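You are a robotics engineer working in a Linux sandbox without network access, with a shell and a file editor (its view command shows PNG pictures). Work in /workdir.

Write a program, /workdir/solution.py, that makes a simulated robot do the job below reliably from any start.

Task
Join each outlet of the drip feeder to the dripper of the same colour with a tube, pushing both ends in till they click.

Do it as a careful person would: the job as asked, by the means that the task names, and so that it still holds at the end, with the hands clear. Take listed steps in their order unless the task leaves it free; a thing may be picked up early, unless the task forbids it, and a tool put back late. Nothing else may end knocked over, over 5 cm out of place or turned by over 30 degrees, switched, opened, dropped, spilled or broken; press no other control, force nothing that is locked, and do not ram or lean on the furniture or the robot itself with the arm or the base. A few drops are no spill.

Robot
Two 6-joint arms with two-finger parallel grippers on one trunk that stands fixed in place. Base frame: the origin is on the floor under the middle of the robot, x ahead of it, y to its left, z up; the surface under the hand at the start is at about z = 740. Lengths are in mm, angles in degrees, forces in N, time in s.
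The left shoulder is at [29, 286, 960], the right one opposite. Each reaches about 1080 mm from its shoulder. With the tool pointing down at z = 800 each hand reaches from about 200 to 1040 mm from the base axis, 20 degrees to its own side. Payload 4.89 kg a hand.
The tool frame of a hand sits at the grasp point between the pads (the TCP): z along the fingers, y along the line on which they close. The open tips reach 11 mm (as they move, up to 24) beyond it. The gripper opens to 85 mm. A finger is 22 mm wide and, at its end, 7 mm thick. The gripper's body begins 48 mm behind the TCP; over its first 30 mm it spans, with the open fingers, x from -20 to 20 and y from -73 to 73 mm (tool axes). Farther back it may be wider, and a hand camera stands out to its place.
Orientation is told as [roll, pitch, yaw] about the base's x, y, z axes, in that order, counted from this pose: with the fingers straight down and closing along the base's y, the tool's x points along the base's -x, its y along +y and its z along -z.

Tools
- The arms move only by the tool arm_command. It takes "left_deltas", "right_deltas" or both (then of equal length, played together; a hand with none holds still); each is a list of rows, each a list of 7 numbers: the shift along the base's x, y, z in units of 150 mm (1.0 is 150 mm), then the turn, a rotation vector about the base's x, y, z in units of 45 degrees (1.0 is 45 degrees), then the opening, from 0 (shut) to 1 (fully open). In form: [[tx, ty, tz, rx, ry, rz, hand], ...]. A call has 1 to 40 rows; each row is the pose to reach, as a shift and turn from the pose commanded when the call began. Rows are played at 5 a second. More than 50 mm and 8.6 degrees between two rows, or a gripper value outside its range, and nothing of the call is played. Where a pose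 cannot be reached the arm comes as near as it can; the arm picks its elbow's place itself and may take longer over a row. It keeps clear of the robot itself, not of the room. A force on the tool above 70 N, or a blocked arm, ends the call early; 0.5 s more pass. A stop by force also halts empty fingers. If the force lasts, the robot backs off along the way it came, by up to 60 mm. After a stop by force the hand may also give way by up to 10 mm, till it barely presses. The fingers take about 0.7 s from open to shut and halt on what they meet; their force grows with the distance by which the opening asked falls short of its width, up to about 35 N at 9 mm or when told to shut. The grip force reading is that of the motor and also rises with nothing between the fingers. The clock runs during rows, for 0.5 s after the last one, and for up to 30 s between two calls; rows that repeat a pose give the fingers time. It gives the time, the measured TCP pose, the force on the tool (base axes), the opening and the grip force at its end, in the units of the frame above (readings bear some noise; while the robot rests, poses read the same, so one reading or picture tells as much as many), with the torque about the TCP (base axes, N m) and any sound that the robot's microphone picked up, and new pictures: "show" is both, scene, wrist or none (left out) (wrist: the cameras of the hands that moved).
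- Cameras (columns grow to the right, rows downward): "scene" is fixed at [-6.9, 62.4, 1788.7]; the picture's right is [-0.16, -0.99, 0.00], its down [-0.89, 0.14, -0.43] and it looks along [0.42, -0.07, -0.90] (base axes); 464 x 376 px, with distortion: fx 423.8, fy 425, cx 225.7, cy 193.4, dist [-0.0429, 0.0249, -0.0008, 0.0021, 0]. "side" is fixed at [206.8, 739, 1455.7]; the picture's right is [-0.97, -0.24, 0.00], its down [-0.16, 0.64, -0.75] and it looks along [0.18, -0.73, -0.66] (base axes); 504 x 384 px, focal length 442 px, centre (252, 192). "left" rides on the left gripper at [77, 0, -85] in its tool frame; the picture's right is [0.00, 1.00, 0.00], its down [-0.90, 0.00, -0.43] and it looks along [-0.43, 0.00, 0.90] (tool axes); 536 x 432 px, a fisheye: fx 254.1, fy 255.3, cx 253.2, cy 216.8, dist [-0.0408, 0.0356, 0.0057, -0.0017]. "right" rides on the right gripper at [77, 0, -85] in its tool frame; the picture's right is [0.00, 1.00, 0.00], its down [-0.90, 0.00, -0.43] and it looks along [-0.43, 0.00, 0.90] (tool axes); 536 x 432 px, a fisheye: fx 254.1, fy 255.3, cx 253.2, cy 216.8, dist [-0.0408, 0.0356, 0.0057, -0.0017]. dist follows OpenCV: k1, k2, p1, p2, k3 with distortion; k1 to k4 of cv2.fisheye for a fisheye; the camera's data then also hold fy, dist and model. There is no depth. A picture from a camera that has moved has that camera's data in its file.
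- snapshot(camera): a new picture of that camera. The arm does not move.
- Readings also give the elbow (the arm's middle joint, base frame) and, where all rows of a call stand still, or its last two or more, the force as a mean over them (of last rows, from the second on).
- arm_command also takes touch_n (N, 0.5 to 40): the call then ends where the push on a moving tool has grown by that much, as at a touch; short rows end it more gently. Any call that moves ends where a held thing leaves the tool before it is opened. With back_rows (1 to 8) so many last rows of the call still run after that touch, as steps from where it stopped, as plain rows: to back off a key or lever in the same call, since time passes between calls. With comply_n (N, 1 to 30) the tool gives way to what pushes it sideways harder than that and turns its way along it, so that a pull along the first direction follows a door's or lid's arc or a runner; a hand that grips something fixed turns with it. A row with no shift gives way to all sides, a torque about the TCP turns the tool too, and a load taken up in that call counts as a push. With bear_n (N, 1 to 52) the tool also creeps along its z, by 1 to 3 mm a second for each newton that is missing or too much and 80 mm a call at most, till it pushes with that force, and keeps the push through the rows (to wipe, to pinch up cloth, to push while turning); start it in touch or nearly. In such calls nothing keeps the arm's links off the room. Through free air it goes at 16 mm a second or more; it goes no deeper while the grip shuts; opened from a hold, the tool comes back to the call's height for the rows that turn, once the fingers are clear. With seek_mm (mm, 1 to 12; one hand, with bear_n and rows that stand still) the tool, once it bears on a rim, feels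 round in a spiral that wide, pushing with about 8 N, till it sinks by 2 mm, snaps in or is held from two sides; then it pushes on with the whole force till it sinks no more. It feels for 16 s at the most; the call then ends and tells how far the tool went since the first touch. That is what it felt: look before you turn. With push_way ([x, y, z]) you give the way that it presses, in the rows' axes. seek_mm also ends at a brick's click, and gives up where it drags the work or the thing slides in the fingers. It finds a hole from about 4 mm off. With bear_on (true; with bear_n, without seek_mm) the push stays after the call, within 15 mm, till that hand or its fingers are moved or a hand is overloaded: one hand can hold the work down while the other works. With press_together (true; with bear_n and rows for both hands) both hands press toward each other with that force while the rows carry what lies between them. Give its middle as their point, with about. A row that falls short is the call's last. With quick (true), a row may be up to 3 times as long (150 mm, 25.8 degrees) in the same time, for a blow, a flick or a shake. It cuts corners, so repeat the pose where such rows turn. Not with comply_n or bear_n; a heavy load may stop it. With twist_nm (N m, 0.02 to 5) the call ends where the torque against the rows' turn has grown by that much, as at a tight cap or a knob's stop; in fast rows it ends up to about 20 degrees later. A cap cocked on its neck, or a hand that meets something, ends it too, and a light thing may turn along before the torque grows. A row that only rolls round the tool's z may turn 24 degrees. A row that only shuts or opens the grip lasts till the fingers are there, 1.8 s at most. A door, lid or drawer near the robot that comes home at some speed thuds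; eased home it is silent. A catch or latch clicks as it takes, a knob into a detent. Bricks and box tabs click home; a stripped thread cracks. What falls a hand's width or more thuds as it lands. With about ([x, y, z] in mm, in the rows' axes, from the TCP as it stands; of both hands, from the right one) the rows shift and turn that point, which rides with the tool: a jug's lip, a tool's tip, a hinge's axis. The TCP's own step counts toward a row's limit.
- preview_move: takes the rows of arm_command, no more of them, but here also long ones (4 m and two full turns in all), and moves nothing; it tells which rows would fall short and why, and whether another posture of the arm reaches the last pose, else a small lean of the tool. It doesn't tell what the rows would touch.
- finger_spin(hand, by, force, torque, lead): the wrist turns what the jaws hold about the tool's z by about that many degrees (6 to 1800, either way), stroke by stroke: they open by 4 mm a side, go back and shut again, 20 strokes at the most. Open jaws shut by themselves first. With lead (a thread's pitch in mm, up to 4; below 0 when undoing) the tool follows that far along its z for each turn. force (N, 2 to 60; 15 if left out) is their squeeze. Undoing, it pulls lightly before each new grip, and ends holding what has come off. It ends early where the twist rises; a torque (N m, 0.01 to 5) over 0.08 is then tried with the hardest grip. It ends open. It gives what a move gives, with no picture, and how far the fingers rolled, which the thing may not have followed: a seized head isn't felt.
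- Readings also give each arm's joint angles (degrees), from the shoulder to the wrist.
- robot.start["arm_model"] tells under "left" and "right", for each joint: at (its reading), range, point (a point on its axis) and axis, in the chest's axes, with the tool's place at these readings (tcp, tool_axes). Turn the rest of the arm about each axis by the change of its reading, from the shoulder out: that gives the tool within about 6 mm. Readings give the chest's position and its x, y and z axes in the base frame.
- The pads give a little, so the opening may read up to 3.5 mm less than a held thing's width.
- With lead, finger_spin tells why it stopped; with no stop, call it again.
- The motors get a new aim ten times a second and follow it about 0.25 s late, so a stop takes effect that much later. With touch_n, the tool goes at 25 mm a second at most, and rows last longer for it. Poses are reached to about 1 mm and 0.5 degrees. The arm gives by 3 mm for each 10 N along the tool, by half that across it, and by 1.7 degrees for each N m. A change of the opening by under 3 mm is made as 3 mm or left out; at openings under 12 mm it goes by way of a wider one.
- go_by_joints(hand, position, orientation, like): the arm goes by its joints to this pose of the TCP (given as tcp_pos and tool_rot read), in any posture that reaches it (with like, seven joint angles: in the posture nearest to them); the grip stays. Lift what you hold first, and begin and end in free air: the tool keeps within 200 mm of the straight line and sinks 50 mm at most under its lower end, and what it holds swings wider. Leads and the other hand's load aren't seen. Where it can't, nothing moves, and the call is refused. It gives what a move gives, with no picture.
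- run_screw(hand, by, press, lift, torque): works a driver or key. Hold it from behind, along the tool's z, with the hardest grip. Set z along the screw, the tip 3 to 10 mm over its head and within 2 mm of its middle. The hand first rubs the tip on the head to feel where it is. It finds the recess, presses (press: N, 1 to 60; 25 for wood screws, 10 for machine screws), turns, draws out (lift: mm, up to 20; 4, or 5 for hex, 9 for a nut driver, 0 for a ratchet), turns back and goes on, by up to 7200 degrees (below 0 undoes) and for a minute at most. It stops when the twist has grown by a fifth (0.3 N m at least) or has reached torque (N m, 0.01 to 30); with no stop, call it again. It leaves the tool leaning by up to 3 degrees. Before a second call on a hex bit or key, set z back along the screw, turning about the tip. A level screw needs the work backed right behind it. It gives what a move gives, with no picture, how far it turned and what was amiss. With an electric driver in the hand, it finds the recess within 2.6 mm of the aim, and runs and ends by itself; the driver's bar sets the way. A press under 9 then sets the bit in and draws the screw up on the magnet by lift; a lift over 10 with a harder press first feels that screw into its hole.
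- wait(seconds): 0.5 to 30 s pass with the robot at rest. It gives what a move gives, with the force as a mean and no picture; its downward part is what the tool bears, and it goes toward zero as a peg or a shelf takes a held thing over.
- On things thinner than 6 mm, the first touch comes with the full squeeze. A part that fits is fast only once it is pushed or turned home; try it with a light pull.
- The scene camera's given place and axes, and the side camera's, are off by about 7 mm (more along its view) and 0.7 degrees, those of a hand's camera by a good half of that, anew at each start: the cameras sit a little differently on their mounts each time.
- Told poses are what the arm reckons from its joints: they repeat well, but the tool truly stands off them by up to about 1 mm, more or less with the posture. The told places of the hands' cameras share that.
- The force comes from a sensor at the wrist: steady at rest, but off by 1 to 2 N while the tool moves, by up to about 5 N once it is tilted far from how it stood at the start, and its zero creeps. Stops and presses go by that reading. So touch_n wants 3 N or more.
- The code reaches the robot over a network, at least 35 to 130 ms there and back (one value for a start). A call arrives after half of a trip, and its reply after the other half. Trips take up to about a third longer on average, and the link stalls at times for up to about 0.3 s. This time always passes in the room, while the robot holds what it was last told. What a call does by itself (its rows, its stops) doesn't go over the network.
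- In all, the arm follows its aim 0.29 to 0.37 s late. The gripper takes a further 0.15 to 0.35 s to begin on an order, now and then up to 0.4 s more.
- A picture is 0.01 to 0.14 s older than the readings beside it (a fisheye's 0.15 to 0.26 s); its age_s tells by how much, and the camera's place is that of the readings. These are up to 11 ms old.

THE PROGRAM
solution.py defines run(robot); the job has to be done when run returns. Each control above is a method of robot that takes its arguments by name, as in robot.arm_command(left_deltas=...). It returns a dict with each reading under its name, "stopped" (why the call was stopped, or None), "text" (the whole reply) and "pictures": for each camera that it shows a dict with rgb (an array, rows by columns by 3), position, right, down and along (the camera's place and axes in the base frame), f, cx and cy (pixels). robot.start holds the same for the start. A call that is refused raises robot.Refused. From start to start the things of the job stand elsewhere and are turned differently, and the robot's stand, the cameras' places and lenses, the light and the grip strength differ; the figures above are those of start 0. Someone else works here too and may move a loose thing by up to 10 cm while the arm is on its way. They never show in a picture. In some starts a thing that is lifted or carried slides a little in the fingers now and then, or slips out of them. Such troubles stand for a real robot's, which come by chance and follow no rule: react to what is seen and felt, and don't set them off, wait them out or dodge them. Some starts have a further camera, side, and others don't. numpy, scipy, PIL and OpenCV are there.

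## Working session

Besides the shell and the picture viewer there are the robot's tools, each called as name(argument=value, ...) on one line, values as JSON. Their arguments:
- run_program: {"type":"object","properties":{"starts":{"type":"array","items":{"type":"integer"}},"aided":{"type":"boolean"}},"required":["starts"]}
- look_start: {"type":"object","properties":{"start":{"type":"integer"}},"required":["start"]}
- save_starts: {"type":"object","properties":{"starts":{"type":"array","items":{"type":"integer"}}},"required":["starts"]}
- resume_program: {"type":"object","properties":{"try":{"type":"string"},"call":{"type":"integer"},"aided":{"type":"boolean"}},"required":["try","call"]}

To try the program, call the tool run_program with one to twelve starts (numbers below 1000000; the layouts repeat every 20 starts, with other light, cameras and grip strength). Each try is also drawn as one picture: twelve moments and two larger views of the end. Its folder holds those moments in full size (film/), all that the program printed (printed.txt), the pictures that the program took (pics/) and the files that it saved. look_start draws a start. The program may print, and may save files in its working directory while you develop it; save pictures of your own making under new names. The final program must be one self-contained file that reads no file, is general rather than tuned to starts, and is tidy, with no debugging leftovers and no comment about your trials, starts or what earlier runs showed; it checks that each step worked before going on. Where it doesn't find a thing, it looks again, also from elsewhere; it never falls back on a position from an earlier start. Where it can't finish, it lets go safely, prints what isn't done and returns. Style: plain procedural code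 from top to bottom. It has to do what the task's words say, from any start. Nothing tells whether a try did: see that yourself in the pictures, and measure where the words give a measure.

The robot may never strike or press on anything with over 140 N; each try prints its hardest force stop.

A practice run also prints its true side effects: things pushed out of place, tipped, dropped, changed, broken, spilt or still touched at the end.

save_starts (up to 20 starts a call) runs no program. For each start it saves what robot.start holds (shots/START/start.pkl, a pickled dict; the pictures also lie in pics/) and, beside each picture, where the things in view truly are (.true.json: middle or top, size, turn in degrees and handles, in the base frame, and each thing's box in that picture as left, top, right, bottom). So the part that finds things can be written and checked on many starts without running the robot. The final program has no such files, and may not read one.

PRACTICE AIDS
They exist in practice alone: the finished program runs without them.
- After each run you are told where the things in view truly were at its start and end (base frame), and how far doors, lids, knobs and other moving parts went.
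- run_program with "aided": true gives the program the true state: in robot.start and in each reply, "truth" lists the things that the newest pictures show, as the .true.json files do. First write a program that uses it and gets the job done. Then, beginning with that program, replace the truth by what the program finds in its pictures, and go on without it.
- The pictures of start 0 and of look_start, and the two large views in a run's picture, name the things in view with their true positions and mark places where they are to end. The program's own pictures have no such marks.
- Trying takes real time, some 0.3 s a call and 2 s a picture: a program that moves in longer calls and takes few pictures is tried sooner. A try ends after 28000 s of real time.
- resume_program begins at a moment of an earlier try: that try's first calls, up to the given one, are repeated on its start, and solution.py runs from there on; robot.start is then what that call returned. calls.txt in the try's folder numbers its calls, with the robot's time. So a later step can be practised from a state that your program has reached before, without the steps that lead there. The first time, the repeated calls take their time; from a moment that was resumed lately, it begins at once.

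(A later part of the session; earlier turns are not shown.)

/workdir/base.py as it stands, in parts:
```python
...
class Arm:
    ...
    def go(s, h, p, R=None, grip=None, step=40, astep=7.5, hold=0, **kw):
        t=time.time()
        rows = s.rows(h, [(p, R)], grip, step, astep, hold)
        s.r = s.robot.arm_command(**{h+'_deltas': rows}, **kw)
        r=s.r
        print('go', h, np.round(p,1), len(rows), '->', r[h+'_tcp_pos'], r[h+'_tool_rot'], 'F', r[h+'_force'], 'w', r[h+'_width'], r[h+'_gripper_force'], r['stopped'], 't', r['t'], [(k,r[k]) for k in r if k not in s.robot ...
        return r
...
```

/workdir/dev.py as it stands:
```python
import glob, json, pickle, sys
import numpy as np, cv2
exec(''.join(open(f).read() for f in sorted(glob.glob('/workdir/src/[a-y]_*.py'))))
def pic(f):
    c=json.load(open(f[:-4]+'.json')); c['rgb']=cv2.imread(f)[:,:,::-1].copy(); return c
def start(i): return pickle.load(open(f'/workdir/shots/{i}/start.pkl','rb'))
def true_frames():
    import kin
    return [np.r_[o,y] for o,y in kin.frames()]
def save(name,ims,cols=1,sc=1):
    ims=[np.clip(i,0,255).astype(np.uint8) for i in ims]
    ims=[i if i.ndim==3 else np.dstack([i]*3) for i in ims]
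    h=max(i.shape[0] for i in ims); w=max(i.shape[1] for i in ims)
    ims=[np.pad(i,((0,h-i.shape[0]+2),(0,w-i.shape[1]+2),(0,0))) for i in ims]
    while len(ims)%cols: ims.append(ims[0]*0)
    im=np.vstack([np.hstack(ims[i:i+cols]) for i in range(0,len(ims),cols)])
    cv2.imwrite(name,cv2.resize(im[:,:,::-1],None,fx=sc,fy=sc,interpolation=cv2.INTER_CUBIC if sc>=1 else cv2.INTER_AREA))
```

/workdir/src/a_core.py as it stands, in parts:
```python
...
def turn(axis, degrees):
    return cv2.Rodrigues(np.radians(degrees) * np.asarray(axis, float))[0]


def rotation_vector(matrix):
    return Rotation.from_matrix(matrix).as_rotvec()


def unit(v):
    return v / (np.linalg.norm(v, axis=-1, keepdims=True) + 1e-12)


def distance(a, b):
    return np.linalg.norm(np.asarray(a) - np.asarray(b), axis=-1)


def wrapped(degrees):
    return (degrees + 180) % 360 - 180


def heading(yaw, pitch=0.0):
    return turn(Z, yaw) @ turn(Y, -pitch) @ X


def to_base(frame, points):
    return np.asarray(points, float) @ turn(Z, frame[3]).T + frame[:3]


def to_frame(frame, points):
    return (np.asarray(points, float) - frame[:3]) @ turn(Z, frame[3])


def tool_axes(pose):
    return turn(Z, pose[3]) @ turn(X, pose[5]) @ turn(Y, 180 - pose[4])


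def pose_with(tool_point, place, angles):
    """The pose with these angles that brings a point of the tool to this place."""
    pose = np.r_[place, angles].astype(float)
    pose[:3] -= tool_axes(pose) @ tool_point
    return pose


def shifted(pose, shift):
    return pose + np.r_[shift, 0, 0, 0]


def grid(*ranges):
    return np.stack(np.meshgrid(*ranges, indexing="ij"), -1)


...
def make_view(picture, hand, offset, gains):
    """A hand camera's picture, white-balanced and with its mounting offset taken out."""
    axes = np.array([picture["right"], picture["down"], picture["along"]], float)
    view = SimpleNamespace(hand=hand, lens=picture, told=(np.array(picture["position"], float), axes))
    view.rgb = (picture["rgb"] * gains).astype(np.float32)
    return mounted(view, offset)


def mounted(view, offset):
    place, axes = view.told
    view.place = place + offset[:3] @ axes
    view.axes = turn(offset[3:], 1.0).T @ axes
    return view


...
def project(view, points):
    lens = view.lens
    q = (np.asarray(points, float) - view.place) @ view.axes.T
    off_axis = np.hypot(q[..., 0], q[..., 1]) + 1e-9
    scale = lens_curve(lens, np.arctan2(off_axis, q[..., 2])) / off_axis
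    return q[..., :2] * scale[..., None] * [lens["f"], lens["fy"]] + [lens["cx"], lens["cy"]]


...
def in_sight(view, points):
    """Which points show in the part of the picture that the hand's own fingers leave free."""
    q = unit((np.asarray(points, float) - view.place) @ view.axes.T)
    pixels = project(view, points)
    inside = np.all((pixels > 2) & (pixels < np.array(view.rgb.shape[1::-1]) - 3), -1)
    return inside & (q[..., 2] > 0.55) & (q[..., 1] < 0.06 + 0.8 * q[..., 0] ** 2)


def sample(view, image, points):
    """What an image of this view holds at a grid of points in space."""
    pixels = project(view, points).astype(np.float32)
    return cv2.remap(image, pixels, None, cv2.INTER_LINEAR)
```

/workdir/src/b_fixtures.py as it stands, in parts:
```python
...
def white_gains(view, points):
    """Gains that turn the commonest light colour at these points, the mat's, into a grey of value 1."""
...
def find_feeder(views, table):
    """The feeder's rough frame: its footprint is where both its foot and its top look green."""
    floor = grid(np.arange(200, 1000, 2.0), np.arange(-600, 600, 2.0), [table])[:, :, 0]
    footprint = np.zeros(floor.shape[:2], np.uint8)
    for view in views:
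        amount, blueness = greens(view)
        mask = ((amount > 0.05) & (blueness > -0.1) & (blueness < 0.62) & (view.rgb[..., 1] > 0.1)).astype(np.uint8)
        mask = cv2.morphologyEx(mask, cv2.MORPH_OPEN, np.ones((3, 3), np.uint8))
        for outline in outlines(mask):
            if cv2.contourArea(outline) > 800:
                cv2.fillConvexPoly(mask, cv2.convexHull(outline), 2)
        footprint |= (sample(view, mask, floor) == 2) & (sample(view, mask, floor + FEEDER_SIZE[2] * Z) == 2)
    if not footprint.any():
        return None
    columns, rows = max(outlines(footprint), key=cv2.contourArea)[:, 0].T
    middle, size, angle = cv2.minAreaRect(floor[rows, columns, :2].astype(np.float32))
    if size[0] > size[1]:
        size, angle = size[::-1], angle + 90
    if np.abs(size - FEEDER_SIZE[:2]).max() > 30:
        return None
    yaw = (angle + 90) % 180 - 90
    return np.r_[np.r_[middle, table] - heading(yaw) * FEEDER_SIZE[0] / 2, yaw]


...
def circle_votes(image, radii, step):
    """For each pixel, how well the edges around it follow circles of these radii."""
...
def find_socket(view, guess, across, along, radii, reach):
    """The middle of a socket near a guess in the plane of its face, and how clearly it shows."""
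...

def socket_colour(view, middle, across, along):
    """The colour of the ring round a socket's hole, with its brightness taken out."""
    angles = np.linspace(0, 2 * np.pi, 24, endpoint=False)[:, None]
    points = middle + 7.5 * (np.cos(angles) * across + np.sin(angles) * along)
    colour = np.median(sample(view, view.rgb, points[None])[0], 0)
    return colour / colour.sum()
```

```bash
cd /workdir && sed -i 's/FEEDER_SIZE\[:2\]).max() > 30/FEEDER_SIZE[:2]).max() > 50/' src/b_fixtures.py && cat >> src/b_fixtures.py <<'EOF'
def find_outlet_row(view, frame):
    """The six outlets in the plane of the feeder's face, for a frame that is only roughly known."""
    points = to_base(frame, grid([0], np.arange(-170, 171.0), np.arange(-10, 95.0))[0])
    votes = circle_votes(sample(view, view.rgb, points), OUTLET_RADII, 1.0)
    votes = cv2.GaussianBlur(cv2.dilate(np.sqrt(np.maximum(votes, 0)), np.ones((9, 11))), (0, 0), 2)
    total = sum(votes[k * 40 + 35:k * 40 + 106] for k in range(6))
    row, column = np.unravel_index(total.argmax(), total.shape)
    return points[row + 35 + 40 * np.arange(6), column]


def sightings_of(view, frame, sockets, reach):
    """(view, number, pixel) for each socket seen well; 0 to 5 are outlets, the others drippers."""
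    found = []
    for number, guess in sockets.items():
        across, along, radii = (heading(frame[3] + 90), Z, OUTLET_RADII) if number < 6 else (X, Y, DRIPPER_RADII)
        facing = abs(unit(guess - view.place) @ np.cross(across, along))
        if facing > 0.45 and distance(guess, view.place) < 520 * facing and in_sight(view, guess):
            middle, clarity = find_socket(view, guess, across, along, radii, reach)
            if clarity > 0.05 and distance(middle, guess) < reach - 0.5:
                found.append((view, number, project(view, middle)))
    return found


def socket_places(frame, drippers):
    return dict(enumerate(np.vstack([to_base(frame, OUTLETS), drippers])))


def adjust_survey(views, sightings, frame, drippers):
    """Fit both cameras' mounting offsets, the feeder's frame and the drippers to the sightings."""
    def unpack(x):
        offsets = dict(zip(HANDS, x[:12].reshape(2, 6)))
        for view in views:
            mounted(view, offsets[view.hand])
        return offsets, x[12:16], x[16:].reshape(6, 3)

    def errors(x):
        _, new_frame, new_drippers = unpack(x)
        places = socket_places(new_frame, new_drippers)
        misses = [project(view, places[number]) - pixel for view, number, pixel in sightings]
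        heights = new_drippers[:, 2] - new_frame[2] - DRIPPER_HEIGHT
        return np.r_[np.ravel(misses), x[:12] * np.tile([0.1] * 3 + [1.0] * 3, 2), HW * heights, (x - first)[12:] / 200]

    first = np.r_[np.zeros(12), frame, drippers.ravel()]
    fit = least_squares(errors, first, loss="soft_l1", f_scale=0.7, max_nfev=30)
    return *unpack(fit.x), np.median(np.abs(errors(fit.x)[:2 * len(sightings)]))


HW = 1.0
EOF
cat > src/d_motion.py <<'EOF'
# ---------------------------------------------------------------- the arms and the room they need

JOINTS = [0, 1, 3, 4, 5, 6]
OPEN, SHUT = 0.3, 0.0
WORK_SPACE_RIGHT = 545.0


def arm_at(job, hand, angles):
    """The tool's place and axes, and a point and the axis of each joint, at these joint angles."""
    model = job.model[hand]
    spin, shift, points, axes = np.eye(3), job.chest, [], []
    for joint, angle in zip(JOINTS, angles):
        point, axis = np.array(model["point"][joint]), unit(np.array(model["axis"][joint]))
        points.append(spin @ point + shift)
        axes.append(spin @ axis)
        spin = spin @ turn(axis, angle - model["at"][joint])
        shift = points[-1] - spin @ point
    return spin @ model["tcp"] + shift, spin @ np.transpose(model["tool_axes"]), np.array(points), np.array(axes)


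def joints_for(job, hand, pose, angles):
    """The joint angles near these that reach a pose, or None where it is out of reach."""
    goal = tool_axes(pose)
    limits = np.array(job.model[hand]["range"])[JOINTS]
    for _ in range(25):
        place, spin, points, axes = arm_at(job, hand, angles)
        error = np.r_[(pose[:3] - place) / 300, cv2.Rodrigues(goal @ spin.T)[0].ravel()]
        if np.linalg.norm(error) < 3e-3:
            return angles if np.all((angles > limits[:, 0] + 2) & (angles < limits[:, 1] - 2)) else None
        slopes = np.vstack([np.cross(axes, place - points).T / 300, axes.T])
        change = slopes.T @ np.linalg.solve(slopes @ slopes.T + 1e-4 * np.eye(6), error)
        angles = angles + np.degrees(change * min(1, 0.3 / np.abs(change).max()))
    return None


def balls_along(corners, radius, count):
    """Balls (x, y, z, radius) strung along a line through these corners."""
    line = np.vstack([np.linspace(a, b, count) for a, b in zip(corners, corners[1:])])
    return np.c_[line, np.full(len(line), radius)]


def hand_balls():
    """The hand, opened for a plug, in tool axes."""
    edge = np.array([[11, 19, 24], [11, 19, 12], [11, 24, 6], [11, 24, -13], [15, 42, -20], [19, 65, -70], [19, 40, -92]])
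    parts = [balls_along(edge * [x, y, 1], 0, 5) for x in (-1, 0, 1) for y in (-1, 1)]
    parts += [balls_along([[-11, -19, 24], [-11, 19, 24], [11, 19, 24], [11, -19, 24], [-11, -19, 24]], 0, 5),
              balls_along([[0, 0, -30], [0, 0, -80]], 19, 5),
              balls_along([[0, 0, -118], [0, 0, -242]], 42, 6),
              balls_along([[30, 0, -105], [80, 0, -98]], 22, 3),
              balls_along([[-40, -10, -112], [-40, -10, -92], [-40, 10, -92], [-40, 10, -112]], 16, 2)]
    return np.vstack(parts)


HAND_BALLS = hand_balls()


def link_balls(job, hand, angles):
    points = arm_at(job, hand, angles)[2]
    return np.vstack([balls_along([points[2], points[2] + 1.2 * (points[1] - points[0])], 62, 3),
                      balls_along([points[2], points[3]], 48, 9),
                      balls_along([points[3] + 20 * unit(points[3] - points[4]), points[4], points[5]], 46, 4)])


def balls_at(pose):
    return np.c_[HAND_BALLS[:, :3] @ tool_axes(pose).T + pose[:3], HAND_BALLS[:, 3]]


def gap_to_boxes(balls, boxes):
    """The least gap between balls and boxes, each given as (frame, low corner, high corner)."""
    gap = np.inf
    for frame, low, high in boxes:
        points = to_frame(frame, balls[:, :3])
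        beyond = np.maximum(low - points, points - high)
        gap = min(gap, (np.linalg.norm(np.maximum(beyond, 0), axis=1) + np.minimum(beyond.max(1), 0) - balls[:, 3]).min())
    return gap


def planter_frame(job, hand):
    inner, middle, outer = job.drippers[:3] if hand == "left" else job.drippers[3:]
    across = (outer - inner) * SIDE[hand]
    return np.r_[middle[:2], job.feeder[2], np.degrees(np.arctan2(-across[0], across[1]))]


def fixture_boxes(job):
    """The feeder with its cap, and each planter with its plants and drippers."""
    boxes = [(job.feeder, [0, -125, 0], [100, 125, 120]), (job.feeder, [38, -107, 0], [82, -63, 136])]
    for hand in HANDS:
        frame = planter_frame(job, hand)
        boxes += [(frame, [-27, -124, 0], [77, 124, 56]), (frame, [15, -105, 0], [68, 105, 85]),
                  (frame, [-11, -91, 0], [11, 91, 80])]
    return boxes


def room_for(job, hand, stops, boxes=()):
    """How much room the arm has to spare on a way through these poses; below 0 it must not go."""
    angles, other = job.joints[hand], OTHER[hand]
    others = np.vstack([link_balls(job, other, job.joints[other]), balls_at(job.pose[other])[-30:]])
    fixtures = fixture_boxes(job) + list(boxes)
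    bounds = [(job.room, [-330, -2000, -500], [2000, 2000, 0]), (job.room, [-2000, -2000, 0], [2000, -WORK_SPACE_RIGHT, 2000])]
    room = np.inf
    for pose in steps(job.pose[hand], stops, 60, 12):
        angles = joints_for(job, hand, pose, angles)
        if angles is None:
            return -100.0
        tool, links = balls_at(pose), link_balls(job, hand, angles)
        bulk = np.vstack([links, tool[-30:]])
        between = distance(bulk[:, None, :3], others[:, :3]) - bulk[:, 3:] - others[:, 3]
        room = min(room, gap_to_boxes(tool, fixtures), gap_to_boxes(bulk, bounds),
                   gap_to_boxes(links, fixtures) - 10, between.min() - 20)
    return room


# ---------------------------------------------------------------- moving

def take_in(job, reply):
    job.reply = reply
    for hand in HANDS:
        spin = Rotation.from_euler("xyz", reply[hand + "_tool_rot"], degrees=True)
        yaw, roll, pitch = spin.as_euler("ZXY", degrees=True)
        before = job.pose[hand][3] if hand in job.pose else 0.0
        job.pose[hand] = np.r_[reply[hand + "_tcp_pos"], before + wrapped(yaw - before), -pitch, roll]
        job.joints[hand] = np.array(reply[hand + "_joint angles"])[JOINTS]
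    return reply


def steps(start, stops, stride, swing=7.0):
    poses = []
    for stop in stops:
        count = max(distance(start[:3], stop[:3]) / stride, distance(start[3:], stop[3:]) / swing)
        poses += list(np.linspace(start, stop, int(count) + 2)[1:])
        start = stop
    return poses


def row_to(job, hand, pose):
    now = job.pose[hand]
    spin = np.degrees(rotation_vector(tool_axes(pose) @ tool_axes(now).T))
    return [float(value) for value in (*(pose - now)[:3] / 150, *spin / 45, job.grip[hand])]


def move(job, ways, stride=45, **options):
    """Take each hand through its list of poses; raise RuntimeError where the move is stopped."""
    poses = {hand: steps(job.pose[hand], stops, stride) for hand, stops in ways.items()}
    count = max(map(len, poses.values()))
    for part in np.array_split(np.arange(count), -(-count // 24)):
        rows = {hand + "_deltas": [row_to(job, hand, way[min(k, len(way) - 1)]) for k in part]
                for hand, way in poses.items()}
        reply = take_in(job, job.robot.arm_command(**rows, **options))
        if reply["stopped"]:
            raise RuntimeError(f"a move was stopped: {reply['stopped']}")
    return reply


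def set_grip(job, hand, opening):
    job.grip[hand] = opening
    return move(job, {hand: [job.pose[hand]]})


def look(job, hand):
    return make_view(job.robot.snapshot(camera=hand)["pictures"][hand], hand, job.offsets[hand], job.gains[hand])


def in_frame(frame, pose):
    """A pose given in a frame, as a pose in the base frame."""
    return np.r_[to_base(frame, pose[:3]), frame[3] + pose[3], pose[4:]]


def new_job(robot):
    start = robot.start
    job = SimpleNamespace(robot=robot, model=start["arm_model"], chest=np.array(start["chest position"]), pose={}, joints={},
                          grip={hand: OPEN for hand in HANDS}, offsets={hand: np.zeros(6) for hand in HANDS}, gains={})
    take_in(job, start)
    return job


EOF
cat >> dev.py <<'EOF'
def fake_job(i,F=None):
    F=F or true_frames()
    job=new_job(SimpleNamespace(start=start(i))); job.feeder=job.room=F[i]
    job.drippers=to_base(F[i],[[30,s*y,80.5] for s in (1,-1) for y in (207,287,367)])
    return job
def teleport(job,hand,stops):
    for p in steps(job.pose[hand],stops,60,12):
        q=joints_for(job,hand,p,job.joints[hand])
        if q is None: return False
        job.joints[hand]=q; job.pose[hand]=p
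    return True
EOF
cat > u4.py <<'EOF'
from dev import *
import time
F=true_frames()
def shoulder(t):
    a=np.radians(t); d=np.array([-np.cos(a),0,np.sin(a)]); up=np.array([-np.sin(a),0,-np.cos(a)])
    return np.array([11,0,24])+5.5*up+d*(22*np.cos(a)+1.5)
t0=time.time()
for hy,hx,tilt,roll in ((0,70,0,0),(0,70,0,15),(0,70,-15,15),(0,70,-15,25),(40,70,-15,15),(40,70,0,0)):
  for worker in HANDS:
    holder=OTHER[worker]; out=[]
    for y in (100,60,20,-20,-60,-100):
        res=[]
        for i in (0,2,3,13,16,17,8):
            job=fake_job(i,F); f=F[i]
            teleport(job,worker,[in_frame(f,np.array([-120,SIDE[worker]*260,260,0,0,0.]))])
            hp=pose_with([0,0,24],to_base(f,[hx,y+SIDE[holder]*hy,140]),[f[3],tilt,-roll*SIDE[holder]])
            if not teleport(job,holder,[shifted(hp,[0,0,100]),hp]): res.append(-99); continue
            wp=pose_with(shoulder(15),to_base(f,[-25,y,41]),[f[3],15,0])
            res.append(room_for(job,worker,[shifted(wp,[-60,0,100]),wp]))
        out.append(round(min(res)))
    print((hy,hx,tilt,roll),worker,out)
print(time.time()-t0)
EOF
python3 u4.py
```

```text
(0, 70, 0, 0) left [0, 0, 0, 0, 0, 0]
(0, 70, 0, 0) right [0, 0, 0, -99, -99, -99]
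(0, 70, 0, 15) left [6, 6, 6, 6, 6, 6]
(0, 70, 0, 15) right [6, 6, 6, 6, 6, -99]
(0, 70, -15, 15) left [26, 26, 26, 26, 26, 26]
(0, 70, -15, 15) right [6, 7, 7, -99, -99, -99]
(0, 70, -15, 25) left [26, 26, 26, 26, 26, 26]
(0, 70, -15, 25) right [6, 7, 7, 6, -99, -99]
(40, 70, -15, 15) left [26, 26, 26, 26, 26, 26]
(40, 70, -15, 15) right [6, 7, 7, 6, -99, -99]
(40, 70, 0, 0) left [9, 9, 9, 9, 9, 9]
(40, 70, 0, 0) right [6, 7, 7, 6, -99, -99]
38.25031852722168
```

```bash
cd /workdir && cat > src/e_survey.py <<'EOF'
# ---------------------------------------------------------------- the survey

CAMERA, GAZE = np.array([77.0, 0, -85]), np.array([-0.3, 0, 0.954])


def viewing(target, angles, reach):
    """The pose from which the hand's camera sees a target clear of the fingers."""
    return pose_with(CAMERA + reach * GAZE, target, angles)


def rest_pose(job, hand):
    return in_frame(job.room, np.array([-70, SIDE[hand] * 235, 250, 0, 0, 0.0]))


def rise(job, hand, height=170):
    """The hand's pose, taken up to a height over the mat at which it passes over everything."""
    return shifted(job.pose[hand], Z * max(0, job.room[2] + height - job.pose[hand][2]))


def go_rest(job, *hands):
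    ways = {hand: [rise(job, hand), rest_pose(job, hand)] for hand in hands
            if distance(job.pose[hand], rest_pose(job, hand)) > 5}
    if ways:
        move(job, ways)


def survey_poses(job, hand):
    """Views from many sides, which show the sockets and tell how the camera sits on the hand."""
    s = SIDE[hand]
    shots = [([30, s * 285, 80], [0, 0, 0], 230), ([0, s * 90, 41], [-s * 40, 25, 0], 240),
             ([0, s * 10, 41], [0, 30, 0], 210), ([0, s * 130, 50], [s * 40, 25, 0], 240),
             ([30, s * 260, 80], [80, 5, 0], 210), ([30, s * 260, 80], [15 + s * 15, -45, 0], 230)]
    return [in_frame(job.feeder, viewing(*shot)) for shot in shots]


EOF
cat > u5.py <<'EOF'
from dev import *
F=true_frames()
for i in range(20):
    job=fake_job(i,F); out=[]
    print(i,F[i].round(0),end=' ')
    for h in HANDS: 
        out.append(round(room_for(job,h,[rest_pose(job,h)]))); teleport(job,h,[rest_pose(job,h)])
    for h in HANDS:
        for p in survey_poses(job,h)+[rest_pose(job,h)]:
            r=room_for(job,h,[p]); out.append(round(r))
            if r>-100: teleport(job,h,[p])
    print(out)
print(np.array([np.r_[to_frame(F[19],p[:3]),p[3:]] for p in survey_poses(job,'left')]).round())
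EOF
python3 u5.py
```

```text
0 [544. -20. 749.   1.] [152, 64, 105, 40, 27, 29, 41, 60, 75, 73, 40, 27, 29, 45, 63, 78]
1 [565. -97. 749.  -4.] [152, 102, 105, 40, 27, 29, 41, 60, 75, 80, 40, 27, 29, 45, 63, 78]
2 [ 626. -169.  749.   -2.] [152, 129, 105, 40, 27, 29, 41, 60, 75, 96, 40, 27, 29, 45, 63, 78]
3 [441. -63. 749.  -0.] [131, 49, 105, 40, 27, 29, 41, 60, 75, 83, 40, 27, 29, 45, 63, 78]
4 [482. -32. 749.   3.] [152, 118, 105, 40, 27, 29, 41, 60, 75, 80, 40, 27, 29, 45, 63, 78]
5 [570. -67. 749.   4.] [152, 97, 105, 40, 27, 29, 41, 60, 75, 87, 40, 27, 29, 45, 63, 78]
6 [529.  20. 749.  -6.] [152, -10, 105, 40, 27, 29, 41, 60, 75, 0, 11, 27, 29, 12, 19, -10]
7 [557. -43. 749.  -2.] [152, 76, 105, 40, 27, 29, 41, 60, 75, 72, 40, 27, 29, 45, 63, 78]
8 [469. -11. 749.  -3.] [152, 33, 105, 40, 27, 29, 41, 60, 75, 45, 40, 27, 29, 45, 58, 33]
9 [480. -47. 749.  -2.] [142, 61, 105, 40, 27, 29, 41, 60, 75, 75, 40, 27, 29, 45, 63, 78]
10 [ 512. -167.  749.    4.] [145, 152, 105, 40, 27, 29, 41, 60, 75, 105, 40, 27, 29, 45, 63, 78]
11 [532. -54. 749.  -4.] [152, 83, 105, 40, 27, 29, 41, 60, 75, 72, 40, 27, 29, 45, 63, 78]
12 [493. -58. 749.  -2.] [148, 38, 105, 40, 27, 29, 41, 60, 75, 78, 40, 27, 29, 45, 63, 78]
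13 [616. -74. 749.   3.] [152, 41, 105, 40, 27, 29, 41, 60, 75, 86, 40, 27, 29, 45, -100, 95]
14 [476. -71. 749.   1.] [146, 125, 105, 40, 27, 29, 41, 60, 75, 86, 40, 27, 29, 45, 63, 78]
15 [538. -88. 749.  -0.] [152, 117, 105, 40, 27, 29, 41, 60, 75, 86, 40, 27, 29, 45, 63, 78]
16 [449. -84. 749.   0.] [140, 66, 105, 40, 27, 29, 41, 60, 75, 90, 40, 27, 29, 45, 63, 78]
17 [451. -70. 749.   1.] [152, 89, 105, 40, 27, 29, 41, 60, 75, 86, 40, 27, 29, 45, 63, 78]
18 [557. -46. 749.  -0.] [152, 97, 105, 40, 27, 29, 41, 60, 75, 76, 40, 27, 29, 45, 63, 78]
19 [479.  -9. 749.   2.] [152, 87, 105, 40, 27, 29, 41, 60, 75, 72, 40, 27, 29, 45, 63, 78]
[[ 38. 285. 214.   2.   0.   0.]
 [-43. 126. 174. -38.  25.   0.]
 [-46.  10. 148.   2.  30.   0.]
 [-43.  94. 183.  42.  25.   0.]
 [ 31. 264. 196.  82.   5.   0.]
 [117. 310. 169.  32. -45.   0.]]
```

```bash
cd /workdir && cat > u6.py <<'EOF'
from dev import *
F=true_frames(); ims=[]
for i in (0,6,2,8,12,13,3,5):
    s=start(i); v=make_view(s['pictures']['right'],'right',np.zeros(6),np.ones(3))
    P=to_base(F[i],grid(np.arange(400,-500,-2.5),np.arange(0,-900,-2.5),[0])[:,:,0])
    im=sample(v,v.rgb,P)
    im[:,int(545/2.5)]=(255,0,0); im[160]=(0,0,255)
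    sh=to_frame(F[i],[60,-420,0]); cv2.circle(im,(int(-sh[1]/2.5),int((400-sh[0])/2.5)),25,(255,0,255),2)
    ims.append(im)
save('v/a.png',ims,4,1.1)
EOF
python3 u6.py
```

```text
(no output)
```

View /workdir/v/a.png

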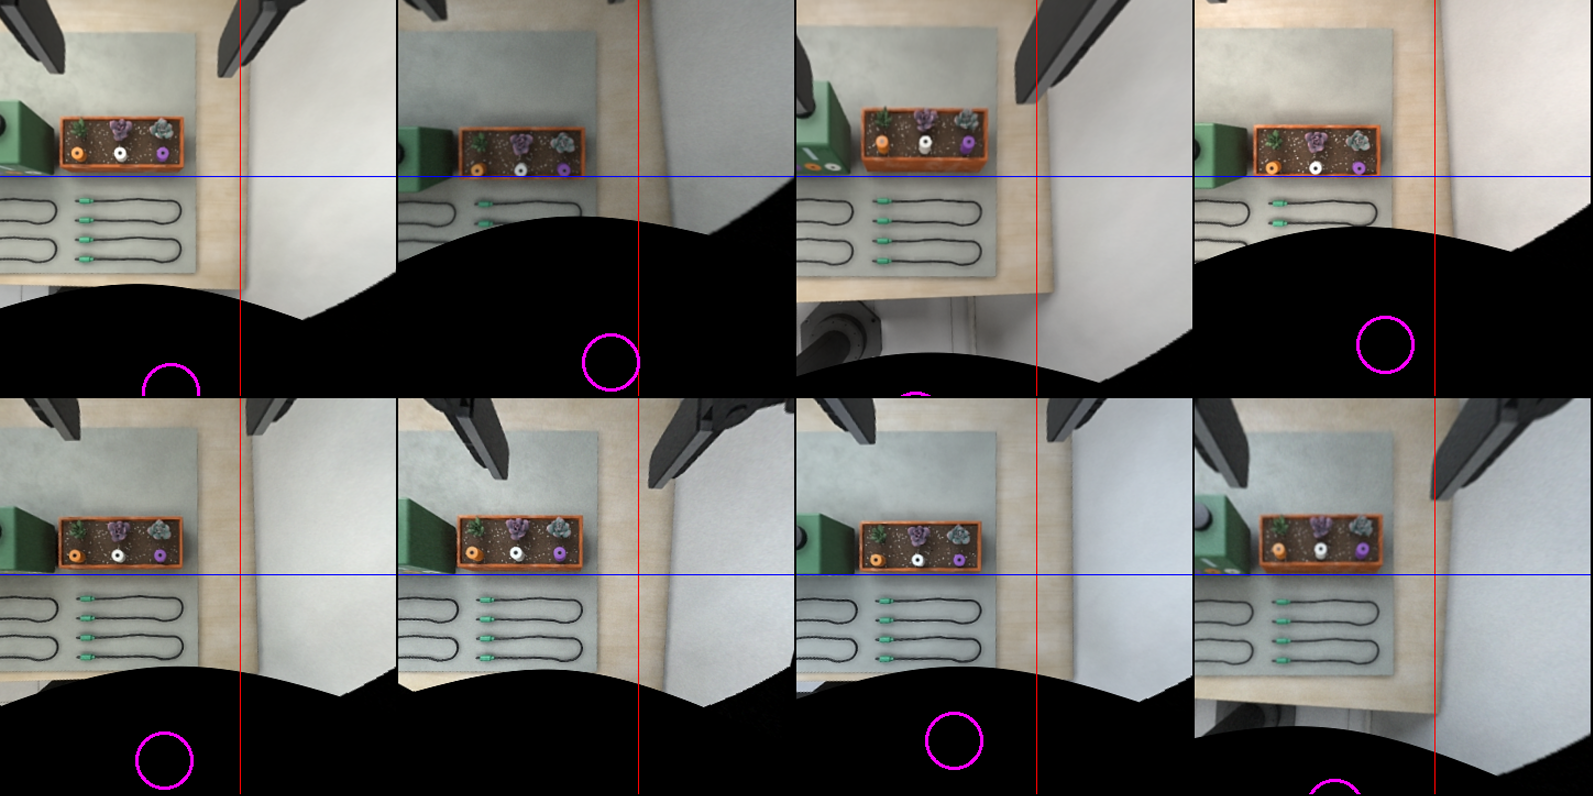

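```bash
cd /workdir && python3 - <<'EOF'
s=open('src/b_fixtures.py').read()
s=s.replace('''def socket_colour''','''def find_wall(view, frame):
    """The y of the table's right edge, where its wood ends at the wall."""
    points = frame[:3] + grid(np.arange(-60, 160, 5.0), np.arange(-480, -760, -2.0), [0])[:, :, 0]
    red, _, blue = np.median(sample(view, view.rgb, points), 0).T
    warmth = (red - blue) / (red + blue + 0.05)
    return points[0, (warmth[:-8] - warmth[8:]).argmax() + 1, 1]


def socket_colour''')
open('src/b_fixtures.py','w').write(s)
s=open('src/d_motion.py').read()
s=s.replace("WORK_SPACE_RIGHT = 545.0\n","")
s=s.replace("(job.room, [-2000, -2000, 0], [2000, -WORK_SPACE_RIGHT, 2000])]","(np.zeros(4), [-2000, -2000, 0], [2000, job.wall, 2000])]")
open('src/d_motion.py','w').write(s)
s=open('dev.py').read()
s=s.replace("    return job\n","""    v=make_view(job.reply['pictures']['right'],'right',np.zeros(6),np.ones(3))
    job.wall=find_wall(make_view(v.lens,'right',np.zeros(6),white_gains(v,grid(np.arange(300,700,8.),np.arange(-400,400,8.),[740])[:,:,0])),F[i])
    return job
""")
open('dev.py','w').write(s)
EOF
cat > u7.py <<'EOF'
from dev import *
F=true_frames()
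def shoulder(t):
    a=np.radians(t); d=np.array([-np.cos(a),0,np.sin(a)]); up=np.array([-np.sin(a),0,-np.cos(a)])
    return np.array([11,0,24])+5.5*up+d*(22*np.cos(a)+1.5)
t=33
for i in range(20):
    job=fake_job(i,F); f=F[i]; print(i,f.round(0)[[0,1,3]],'wall',round(job.wall-f[1]),end=' ')
    for h in HANDS: teleport(job,h,[rest_pose(job,h)])
    for h,order in (('right',(5,4,3)),('left',(0,1,2))):
        boxes=[]
        for k in order:
            d=job.drippers[k]; best=[]
            for az in range(-20,101,10):
                p=pose_with(shoulder(t),d+Z*2,[az,t-90,0])
                job2=SimpleNamespace(**vars(job)); job2.pose=dict(job.pose); job2.joints=dict(job.joints)
                if not teleport(job2,h,[shifted(p,Z*45)]): continue
                r=room_for(job2,h,[p],boxes); best.append((round(r),az))
            ok=[a for r,a in best if r>=max(min(max(best)[0]-2,10),0)]
            print('| %d %s'%(max(best)[0],(ok[0],ok[-1]) if ok else None),end=' ')
            boxes.append((np.r_[d,0],[-12,-12,0],[12,12,75]))
    print()
EOF
python3 u7.py
```

```text
0 [544. -20.   1.] wall -556 | 4 (0, 10) | 4 (-10, 10) | 4 (-10, 10) | 4 (-10, 10) | 4 (-10, 10) | 4 (-10, 10) 
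1 [565. -97.  -4.] wall -574 | 3 (0, 20) | 3 (-20, 20) | 3 (-20, 20) | 3 (-20, 20) | 3 (-20, 20) | 3 (-20, 20) 
2 [ 626. -169.   -2.] wall -570 | 4 (0, 10) | 4 (-10, 10) | 4 (-10, 10) | 1 (20, 20) | 2 (10, 20) | 4 (0, 10) 
3 [441. -63.  -0.] wall -622 | 4 (-10, 10) | 4 (-10, 10) | 4 (-10, 10) | 4 (-10, 10) | 4 (-10, 10) | 4 (-10, 10) 
4 [482. -32.   3.] wall -604 | 3 (-10, 30) | 3 (-20, 30) | 3 (-20, 30) | 3 (-20, 30) | 3 (-20, 30) | 3 (-20, 30) 
5 [570. -67.   4.] wall -568 | 3 (0, 30) | 3 (-20, 30) | 3 (-20, 30) | 3 (-20, 30) | 3 (-20, 30) | 3 (-20, 30) 
6 [529.  20.  -6.] wall -602 | 3 (-10, 20) | 3 (-20, 20) | 3 (-20, 20) | 3 (-20, 20) | 3 (-20, 20) | 3 (-20, 20) 
7 [557. -43.  -2.] wall -590 | 4 (-10, 10) | 4 (-10, 10) | 4 (-10, 10) | 4 (-10, 10) | 4 (-10, 10) | 4 (-10, 10) 
8 [469. -11.  -3.] wall -572 | 3 (0, 20) | 3 (-20, 20) | 3 (-20, 20) | 3 (-20, 20) | 3 (-20, 20) | 3 (-20, 20) 
9 [480. -47.  -2.] wall -584 | 4 (-10, 10) | 4 (-10, 10) | 4 (-10, 10) | 4 (-10, 10) | 4 (-10, 10) | 4 (-10, 10) 
10 [ 512. -167.    4.] wall -484 | 1 (20, 30) | 3 (0, 30) | 3 (-20, 30) | 3 (-20, 30) | 3 (-20, 30) | 3 (-20, 30) 
11 [532. -54.  -4.] wall -576 | 3 (0, 20) | 3 (-20, 20) | 3 (-20, 20) | 3 (-20, 20) | 3 (-20, 20) | 3 (-20, 20) 
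12 [493. -58.  -2.] wall -572 | 4 (0, 10) | 4 (-10, 10) | 4 (-10, 10) | 4 (-10, 10) | 4 (-10, 10) | 4 (-10, 10) 
13 [616. -74.   3.] wall -608 | 3 (-10, 30) | 3 (-20, 30) | 3 (-20, 30) | 3 (-20, 30) | 3 (-20, 30) | 3 (-20, 30) 
14 [476. -71.   1.] wall -562 | 4 (0, 10) | 4 (-10, 10) | 4 (-10, 10) | 4 (-10, 10) | 4 (-10, 10) | 4 (-10, 10) 
15 [538. -88.  -0.] wall -602 | 4 (-10, 10) | 4 (-10, 10) | 4 (-10, 10) | 4 (-10, 10) | 4 (-10, 10) | 4 (-10, 10) 
16 [449. -84.   0.] wall -596 | 4 (-10, 10) | 4 (-10, 10) | 4 (-10, 10) | 4 (-10, 10) | 4 (-10, 10) | 4 (-10, 10) 
17 [451. -70.   1.] wall -568 | 4 (0, 10) | 4 (-10, 10) | 4 (-10, 10) | 4 (-10, 10) | 4 (-10, 10) | 4 (-10, 10) 
18 [557. -46.  -0.] wall -586 | 4 (-10, 10) | 4 (-10, 10) | 4 (-10, 10) | 4 (-10, 10) | 4 (-10, 10) | 4 (-10, 10) 
19 [479.  -9.   2.] wall -582 | 4 (0, 10) | 4 (-10, 10) | 4 (-10, 10) | 4 (-10, 10) | 4 (-10, 10) | 4 (-10, 10) 
```

```bash
cd /workdir && sed -i 's/(frame, \[-11, -91, 0\], \[11, 91, 80\])/(frame, [-11, -91, 0], [11, 91, 66])/' src/d_motion.py && sed -i 's/^    return job$/    if i==10: job.wall=F[i][1]-570\n    return job/' dev.py && python3 u7.py
```

```text
0 [544. -20.   1.] wall -556 | 4 (0, 10) | 4 (-10, 10) | 4 (-10, 10) | 4 (-10, 10) | 4 (-10, 10) | 4 (-10, 10) 
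1 [565. -97.  -4.] wall -574 | 3 (0, 20) | 3 (-20, 20) | 3 (-20, 20) | 3 (-20, 20) | 3 (-20, 20) | 3 (-20, 20) 
2 [ 626. -169.   -2.] wall -570 | 4 (0, 10) | 4 (-10, 10) | 4 (-10, 10) | 1 (20, 20) | 2 (10, 20) | 4 (0, 10) 
3 [441. -63.  -0.] wall -622 | 4 (-10, 10) | 4 (-10, 10) | 4 (-10, 10) | 4 (-10, 10) | 4 (-10, 10) | 4 (-10, 10) 
4 [482. -32.   3.] wall -604 | 3 (-10, 30) | 3 (-20, 30) | 3 (-20, 30) | 3 (-20, 30) | 3 (-20, 30) | 3 (-20, 30) 
5 [570. -67.   4.] wall -568 | 3 (0, 30) | 3 (-20, 30) | 3 (-20, 30) | 3 (-20, 30) | 3 (-20, 30) | 3 (-20, 30) 
6 [529.  20.  -6.] wall -602 | 3 (-10, 20) | 3 (-20, 20) | 3 (-20, 20) | 3 (-20, 20) | 3 (-20, 20) | 3 (-20, 20) 
7 [557. -43.  -2.] wall -590 | 4 (-10, 10) | 4 (-10, 10) | 4 (-10, 10) | 4 (-10, 10) | 4 (-10, 10) | 4 (-10, 10) 
8 [469. -11.  -3.] wall -572 | 3 (0, 20) | 3 (-20, 20) | 3 (-20, 20) | 3 (-20, 20) | 3 (-20, 20) | 3 (-20, 20) 
9 [480. -47.  -2.] wall -584 | 4 (-10, 10) | 4 (-10, 10) | 4 (-10, 10) | 4 (-10, 10) | 4 (-10, 10) | 4 (-10, 10) 
10 [ 512. -167.    4.] wall -570 | 3 (-10, 30) | 3 (-20, 30) | 3 (-20, 30) | 3 (-20, 30) | 3 (-20, 30) | 3 (-20, 30) 
11 [532. -54.  -4.] wall -576 | 3 (0, 20) | 3 (-20, 20) | 3 (-20, 20) | 3 (-20, 20) | 3 (-20, 20) | 3 (-20, 20) 
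12 [493. -58.  -2.] wall -572 | 4 (0, 10) | 4 (-10, 10) | 4 (-10, 10) | 4 (-10, 10) | 4 (-10, 10) | 4 (-10, 10) 
13 [616. -74.   3.] wall -608 | 3 (-10, 30) | 3 (-20, 30) | 3 (-20, 30) | 3 (-20, 30) | 3 (-20, 30) | 3 (-20, 30) 
14 [476. -71.   1.] wall -562 | 4 (0, 10) | 4 (-10, 10) | 4 (-10, 10) | 4 (-10, 10) | 4 (-10, 10) | 4 (-10, 10) 
15 [538. -88.  -0.] wall -602 | 4 (-10, 10) | 4 (-10, 10) | 4 (-10, 10) | 4 (-10, 10) | 4 (-10, 10) | 4 (-10, 10) 
16 [449. -84.   0.] wall -596 | 4 (-10, 10) | 4 (-10, 10) | 4 (-10, 10) | 4 (-10, 10) | 4 (-10, 10) | 4 (-10, 10) 
17 [451. -70.   1.] wall -568 | 4 (0, 10) | 4 (-10, 10) | 4 (-10, 10) | 4 (-10, 10) | 4 (-10, 10) | 4 (-10, 10) 
18 [557. -46.  -0.] wall -586 | 4 (-10, 10) | 4 (-10, 10) | 4 (-10, 10) | 4 (-10, 10) | 4 (-10, 10) | 4 (-10, 10) 
19 [479.  -9.   2.] wall -582 | 4 (0, 10) | 4 (-10, 10) | 4 (-10, 10) | 4 (-10, 10) | 4 (-10, 10) | 4 (-10, 10) 
```

```bash
cd /workdir && sed -i 's/(frame, \[15, -105, 0\], \[68, 105, 85\])/(frame, [24, -105, 0], [68, 105, 76])/' src/d_motion.py && python3 u7.py
```

```text
0 [544. -20.   1.] wall -556 | 15 (10, 100) | 16 (-10, 100) | 16 (-20, 10) | 16 (0, 100) | 16 (-20, 100) | 16 (-20, 100) 
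1 [565. -97.  -4.] wall -574 | 16 (0, 100) | 16 (-20, 100) | 16 (-20, 0) | 16 (-10, 100) | 16 (-20, 100) | 16 (-20, 100) 
2 [ 626. -169.   -2.] wall -570 | 16 (0, 100) | 16 (-20, 100) | 16 (-20, 0) | 13 (20, 100) | 14 (10, 100) | 16 (0, 100) 
3 [441. -63.  -0.] wall -622 | 16 (-20, 100) | 16 (-20, 100) | 16 (-20, 10) | 16 (-10, 100) | 16 (-20, 100) | 16 (-20, 100) 
4 [482. -32.   3.] wall -604 | 16 (-10, 100) | 16 (-20, 100) | 16 (-20, 10) | 16 (0, 100) | 16 (-20, 100) | 16 (-20, 100) 
5 [570. -67.   4.] wall -568 | 16 (0, 100) | 16 (-20, 100) | 16 (-20, 10) | 16 (0, 100) | 16 (-20, 100) | 16 (-20, 100) 
6 [529.  20.  -6.] wall -602 | 15 (-10, 100) | 15 (-20, 100) | 15 (-20, 0) | 15 (-10, 100) | 15 (-20, 100) | 15 (-20, 100) 
7 [557. -43.  -2.] wall -590 | 16 (0, 100) | 16 (-20, 100) | 16 (-20, 0) | 16 (-10, 100) | 16 (-20, 100) | 16 (-20, 100) 
8 [469. -11.  -3.] wall -572 | 16 (0, 100) | 16 (-20, 100) | 16 (-20, 0) | 16 (-10, 100) | 16 (-20, 100) | 16 (-20, 100) 
9 [480. -47.  -2.] wall -584 | 16 (0, 100) | 16 (-20, 100) | 16 (-20, 0) | 16 (-10, 100) | 16 (-20, 100) | 16 (-20, 100) 
10 [ 512. -167.    4.] wall -570 | 16 (0, 100) | 16 (-20, 100) | 16 (-20, 10) | 16 (0, 100) | 16 (-20, 100) | 16 (-20, 100) 
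11 [532. -54.  -4.] wall -576 | 16 (0, 100) | 16 (-20, 100) | 16 (-20, 0) | 16 (-10, 100) | 16 (-20, 100) | 16 (-20, 100) 
12 [493. -58.  -2.] wall -572 | 16 (0, 100) | 16 (-20, 100) | 16 (-20, 0) | 16 (-10, 100) | 16 (-20, 100) | 16 (-20, 100) 
13 [616. -74.   3.] wall -608 | 16 (-10, 100) | 16 (-20, 100) | 16 (-20, 10) | 16 (0, 100) | 16 (-20, 100) | 16 (-20, 100) 
14 [476. -71.   1.] wall -562 | 16 (0, 100) | 16 (-20, 100) | 16 (-20, 10) | 16 (0, 100) | 16 (-20, 100) | 16 (-20, 100) 
15 [538. -88.  -0.] wall -602 | 16 (-10, 100) | 16 (-20, 100) | 16 (-20, 10) | 16 (-10, 100) | 16 (-20, 100) | 16 (-20, 100) 
16 [449. -84.   0.] wall -596 | 16 (-10, 100) | 16 (-20, 100) | 16 (-20, 10) | 16 (-10, 100) | 16 (-20, 100) | 16 (-20, 100) 
17 [451. -70.   1.] wall -568 | 16 (0, 100) | 16 (-20, 100) | 16 (-20, 10) | 16 (-10, 100) | 16 (-20, 100) | 16 (-20, 100) 
18 [557. -46.  -0.] wall -586 | 16 (0, 100) | 16 (-20, 100) | 16 (-20, 10) | 16 (-10, 100) | 16 (-20, 100) | 16 (-20, 100) 
19 [479.  -9.   2.] wall -582 | 16 (0, 100) | 16 (-20, 100) | 16 (-20, 10) | 16 (0, 100) | 16 (-20, 100) | 16 (-20, 100) 
```

```bash
cd /workdir && cat > u8.py <<'EOF'
from dev import *
F=true_frames()
def shoulder(t):
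    a=np.radians(t); d=np.array([-np.cos(a),0,np.sin(a)]); up=np.array([-np.sin(a),0,-np.cos(a)])
    return np.array([11,0,24])+5.5*up+d*(22*np.cos(a)+1.5)
t=33
for i in (0,2,3):
    job=fake_job(i,F); f=F[i]
    for h in HANDS: teleport(job,h,[rest_pose(job,h)])
    for h,order in (('right',(5,4,3)),('left',(0,1,2))):
        boxes=[]
        for k in order:
            d=job.drippers[k]; best=[]
            for az in range(-20,121,10):
                p=pose_with(shoulder(t),d+Z*2,[az,t-90,0])
                job2=SimpleNamespace(**vars(job)); job2.pose=dict(job.pose); job2.joints=dict(job.joints)
                if not teleport(job2,h,[shifted(p,Z*45)]): best.append(-99); continue
                r=room_for(job2,h,[p],boxes); best.append(round(r))
                if i==0 and k==5 and az%30==0: print(az,job2.joints[h].round(),to_frame(f,arm_at(job2,h,job2.joints[h])[2][3:]).round().tolist())
            print(i,h,k,best)
            boxes.append((np.r_[d,0],[-12,-12,0],[12,12,75]))
EOF
python3 u8.py
```

```text
0 [-8. 47. 63. 53. 97. -4.] [[180.0, -489.0, 367.0], [199.0, -363.0, 367.0], [170.0, -370.0, 229.0]]
30 [  1.  44.  69.  59. 114. -17.] [[166.0, -386.0, 363.0], [166.0, -259.0, 363.0], [152.0, -300.0, 229.0]]
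60 [  8.  36.  85.  77. 131. -35.] [[90.0, -311.0, 352.0], [74.0, -185.0, 352.0], [102.0, -247.0, 229.0]]
90 [ 13.  27. 108. 115. 145. -67.] [[-32.0, -287.0, 316.0], [-58.0, -163.0, 316.0], [33.0, -227.0, 229.0]]
120 [  12.   26.  128.  179.  143. -120.] [[-142.0, -313.0, 241.0], [-167.0, -189.0, 241.0], [-37.0, -245.0, 229.0]]
0 right 5 [-62, -29, 5, 15, 13, 12, 11, 10, 9, 9, 9, 9, 10, 11, 13]
0 right 4 [9, 14, 16, 15, 13, 12, 11, 10, 9, 9, 8, 7, 10, 11, 13]
0 right 3 [12, 14, 16, 12, 3, 0, -7, -13, -15, -29, -29, -21, -13, -13, -6]
0 left 0 [3, 9, 16, 15, 13, 12, 11, 10, 9, 9, 9, 9, 10, 11, 13]
0 left 1 [12, 14, 16, 15, 13, 12, 11, 10, 9, 9, 9, 9, 10, 11, 13]
0 left 2 [12, 14, 16, 15, 13, 12, 11, 10, 9, 9, 9, 9, 10, 11, 13]
2 right 5 [-34, -1, 16, 14, 13, 11, 10, 9, 9, 9, 9, 10, 11, 12, 14]
2 right 4 [13, 15, 16, 14, 13, 11, 10, 9, 9, 9, 7, 8, 11, 12, 14]
2 right 3 [13, 15, 16, 8, 3, -3, -8, -13, -21, -29, -29, -13, -13, -9, -3]
2 left 0 [-99, -99, -99, -99, 13, 11, 10, 9, 9, 9, 9, 10, 11, 12, 14]
2 left 1 [-99, -99, -99, 14, 13, 11, 10, 9, 9, 9, 9, 10, 11, 12, 14]
2 left 2 [-99, -99, 16, 14, 13, 11, 10, 9, 9, 9, 9, 10, 11, 12, 14]
3 right 5 [13, 15, 16, 15, 13, 12, 10, 10, 9, 9, 9, 9, 10, 12, 14]
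3 right 4 [13, 15, 16, 15, 13, 12, 10, 10, 9, 9, 8, 7, 10, 12, 14]
3 right 3 [13, 15, 16, 10, 3, -1, -8, -13, -18, -29, -29, -17, -13, -12, -3]
3 left 0 [3, 11, 16, 15, 13, 12, 10, 10, 9, 9, 9, 9, 10, 12, 14]
3 left 1 [13, 15, 16, 15, 13, 12, 10, 10, 9, 9, 9, 9, 10, 12, 14]
3 left 2 [13, 15, 16, 15, 13, 12, 10, 10, 9, 9, 9, 9, 10, 12, 14]
```

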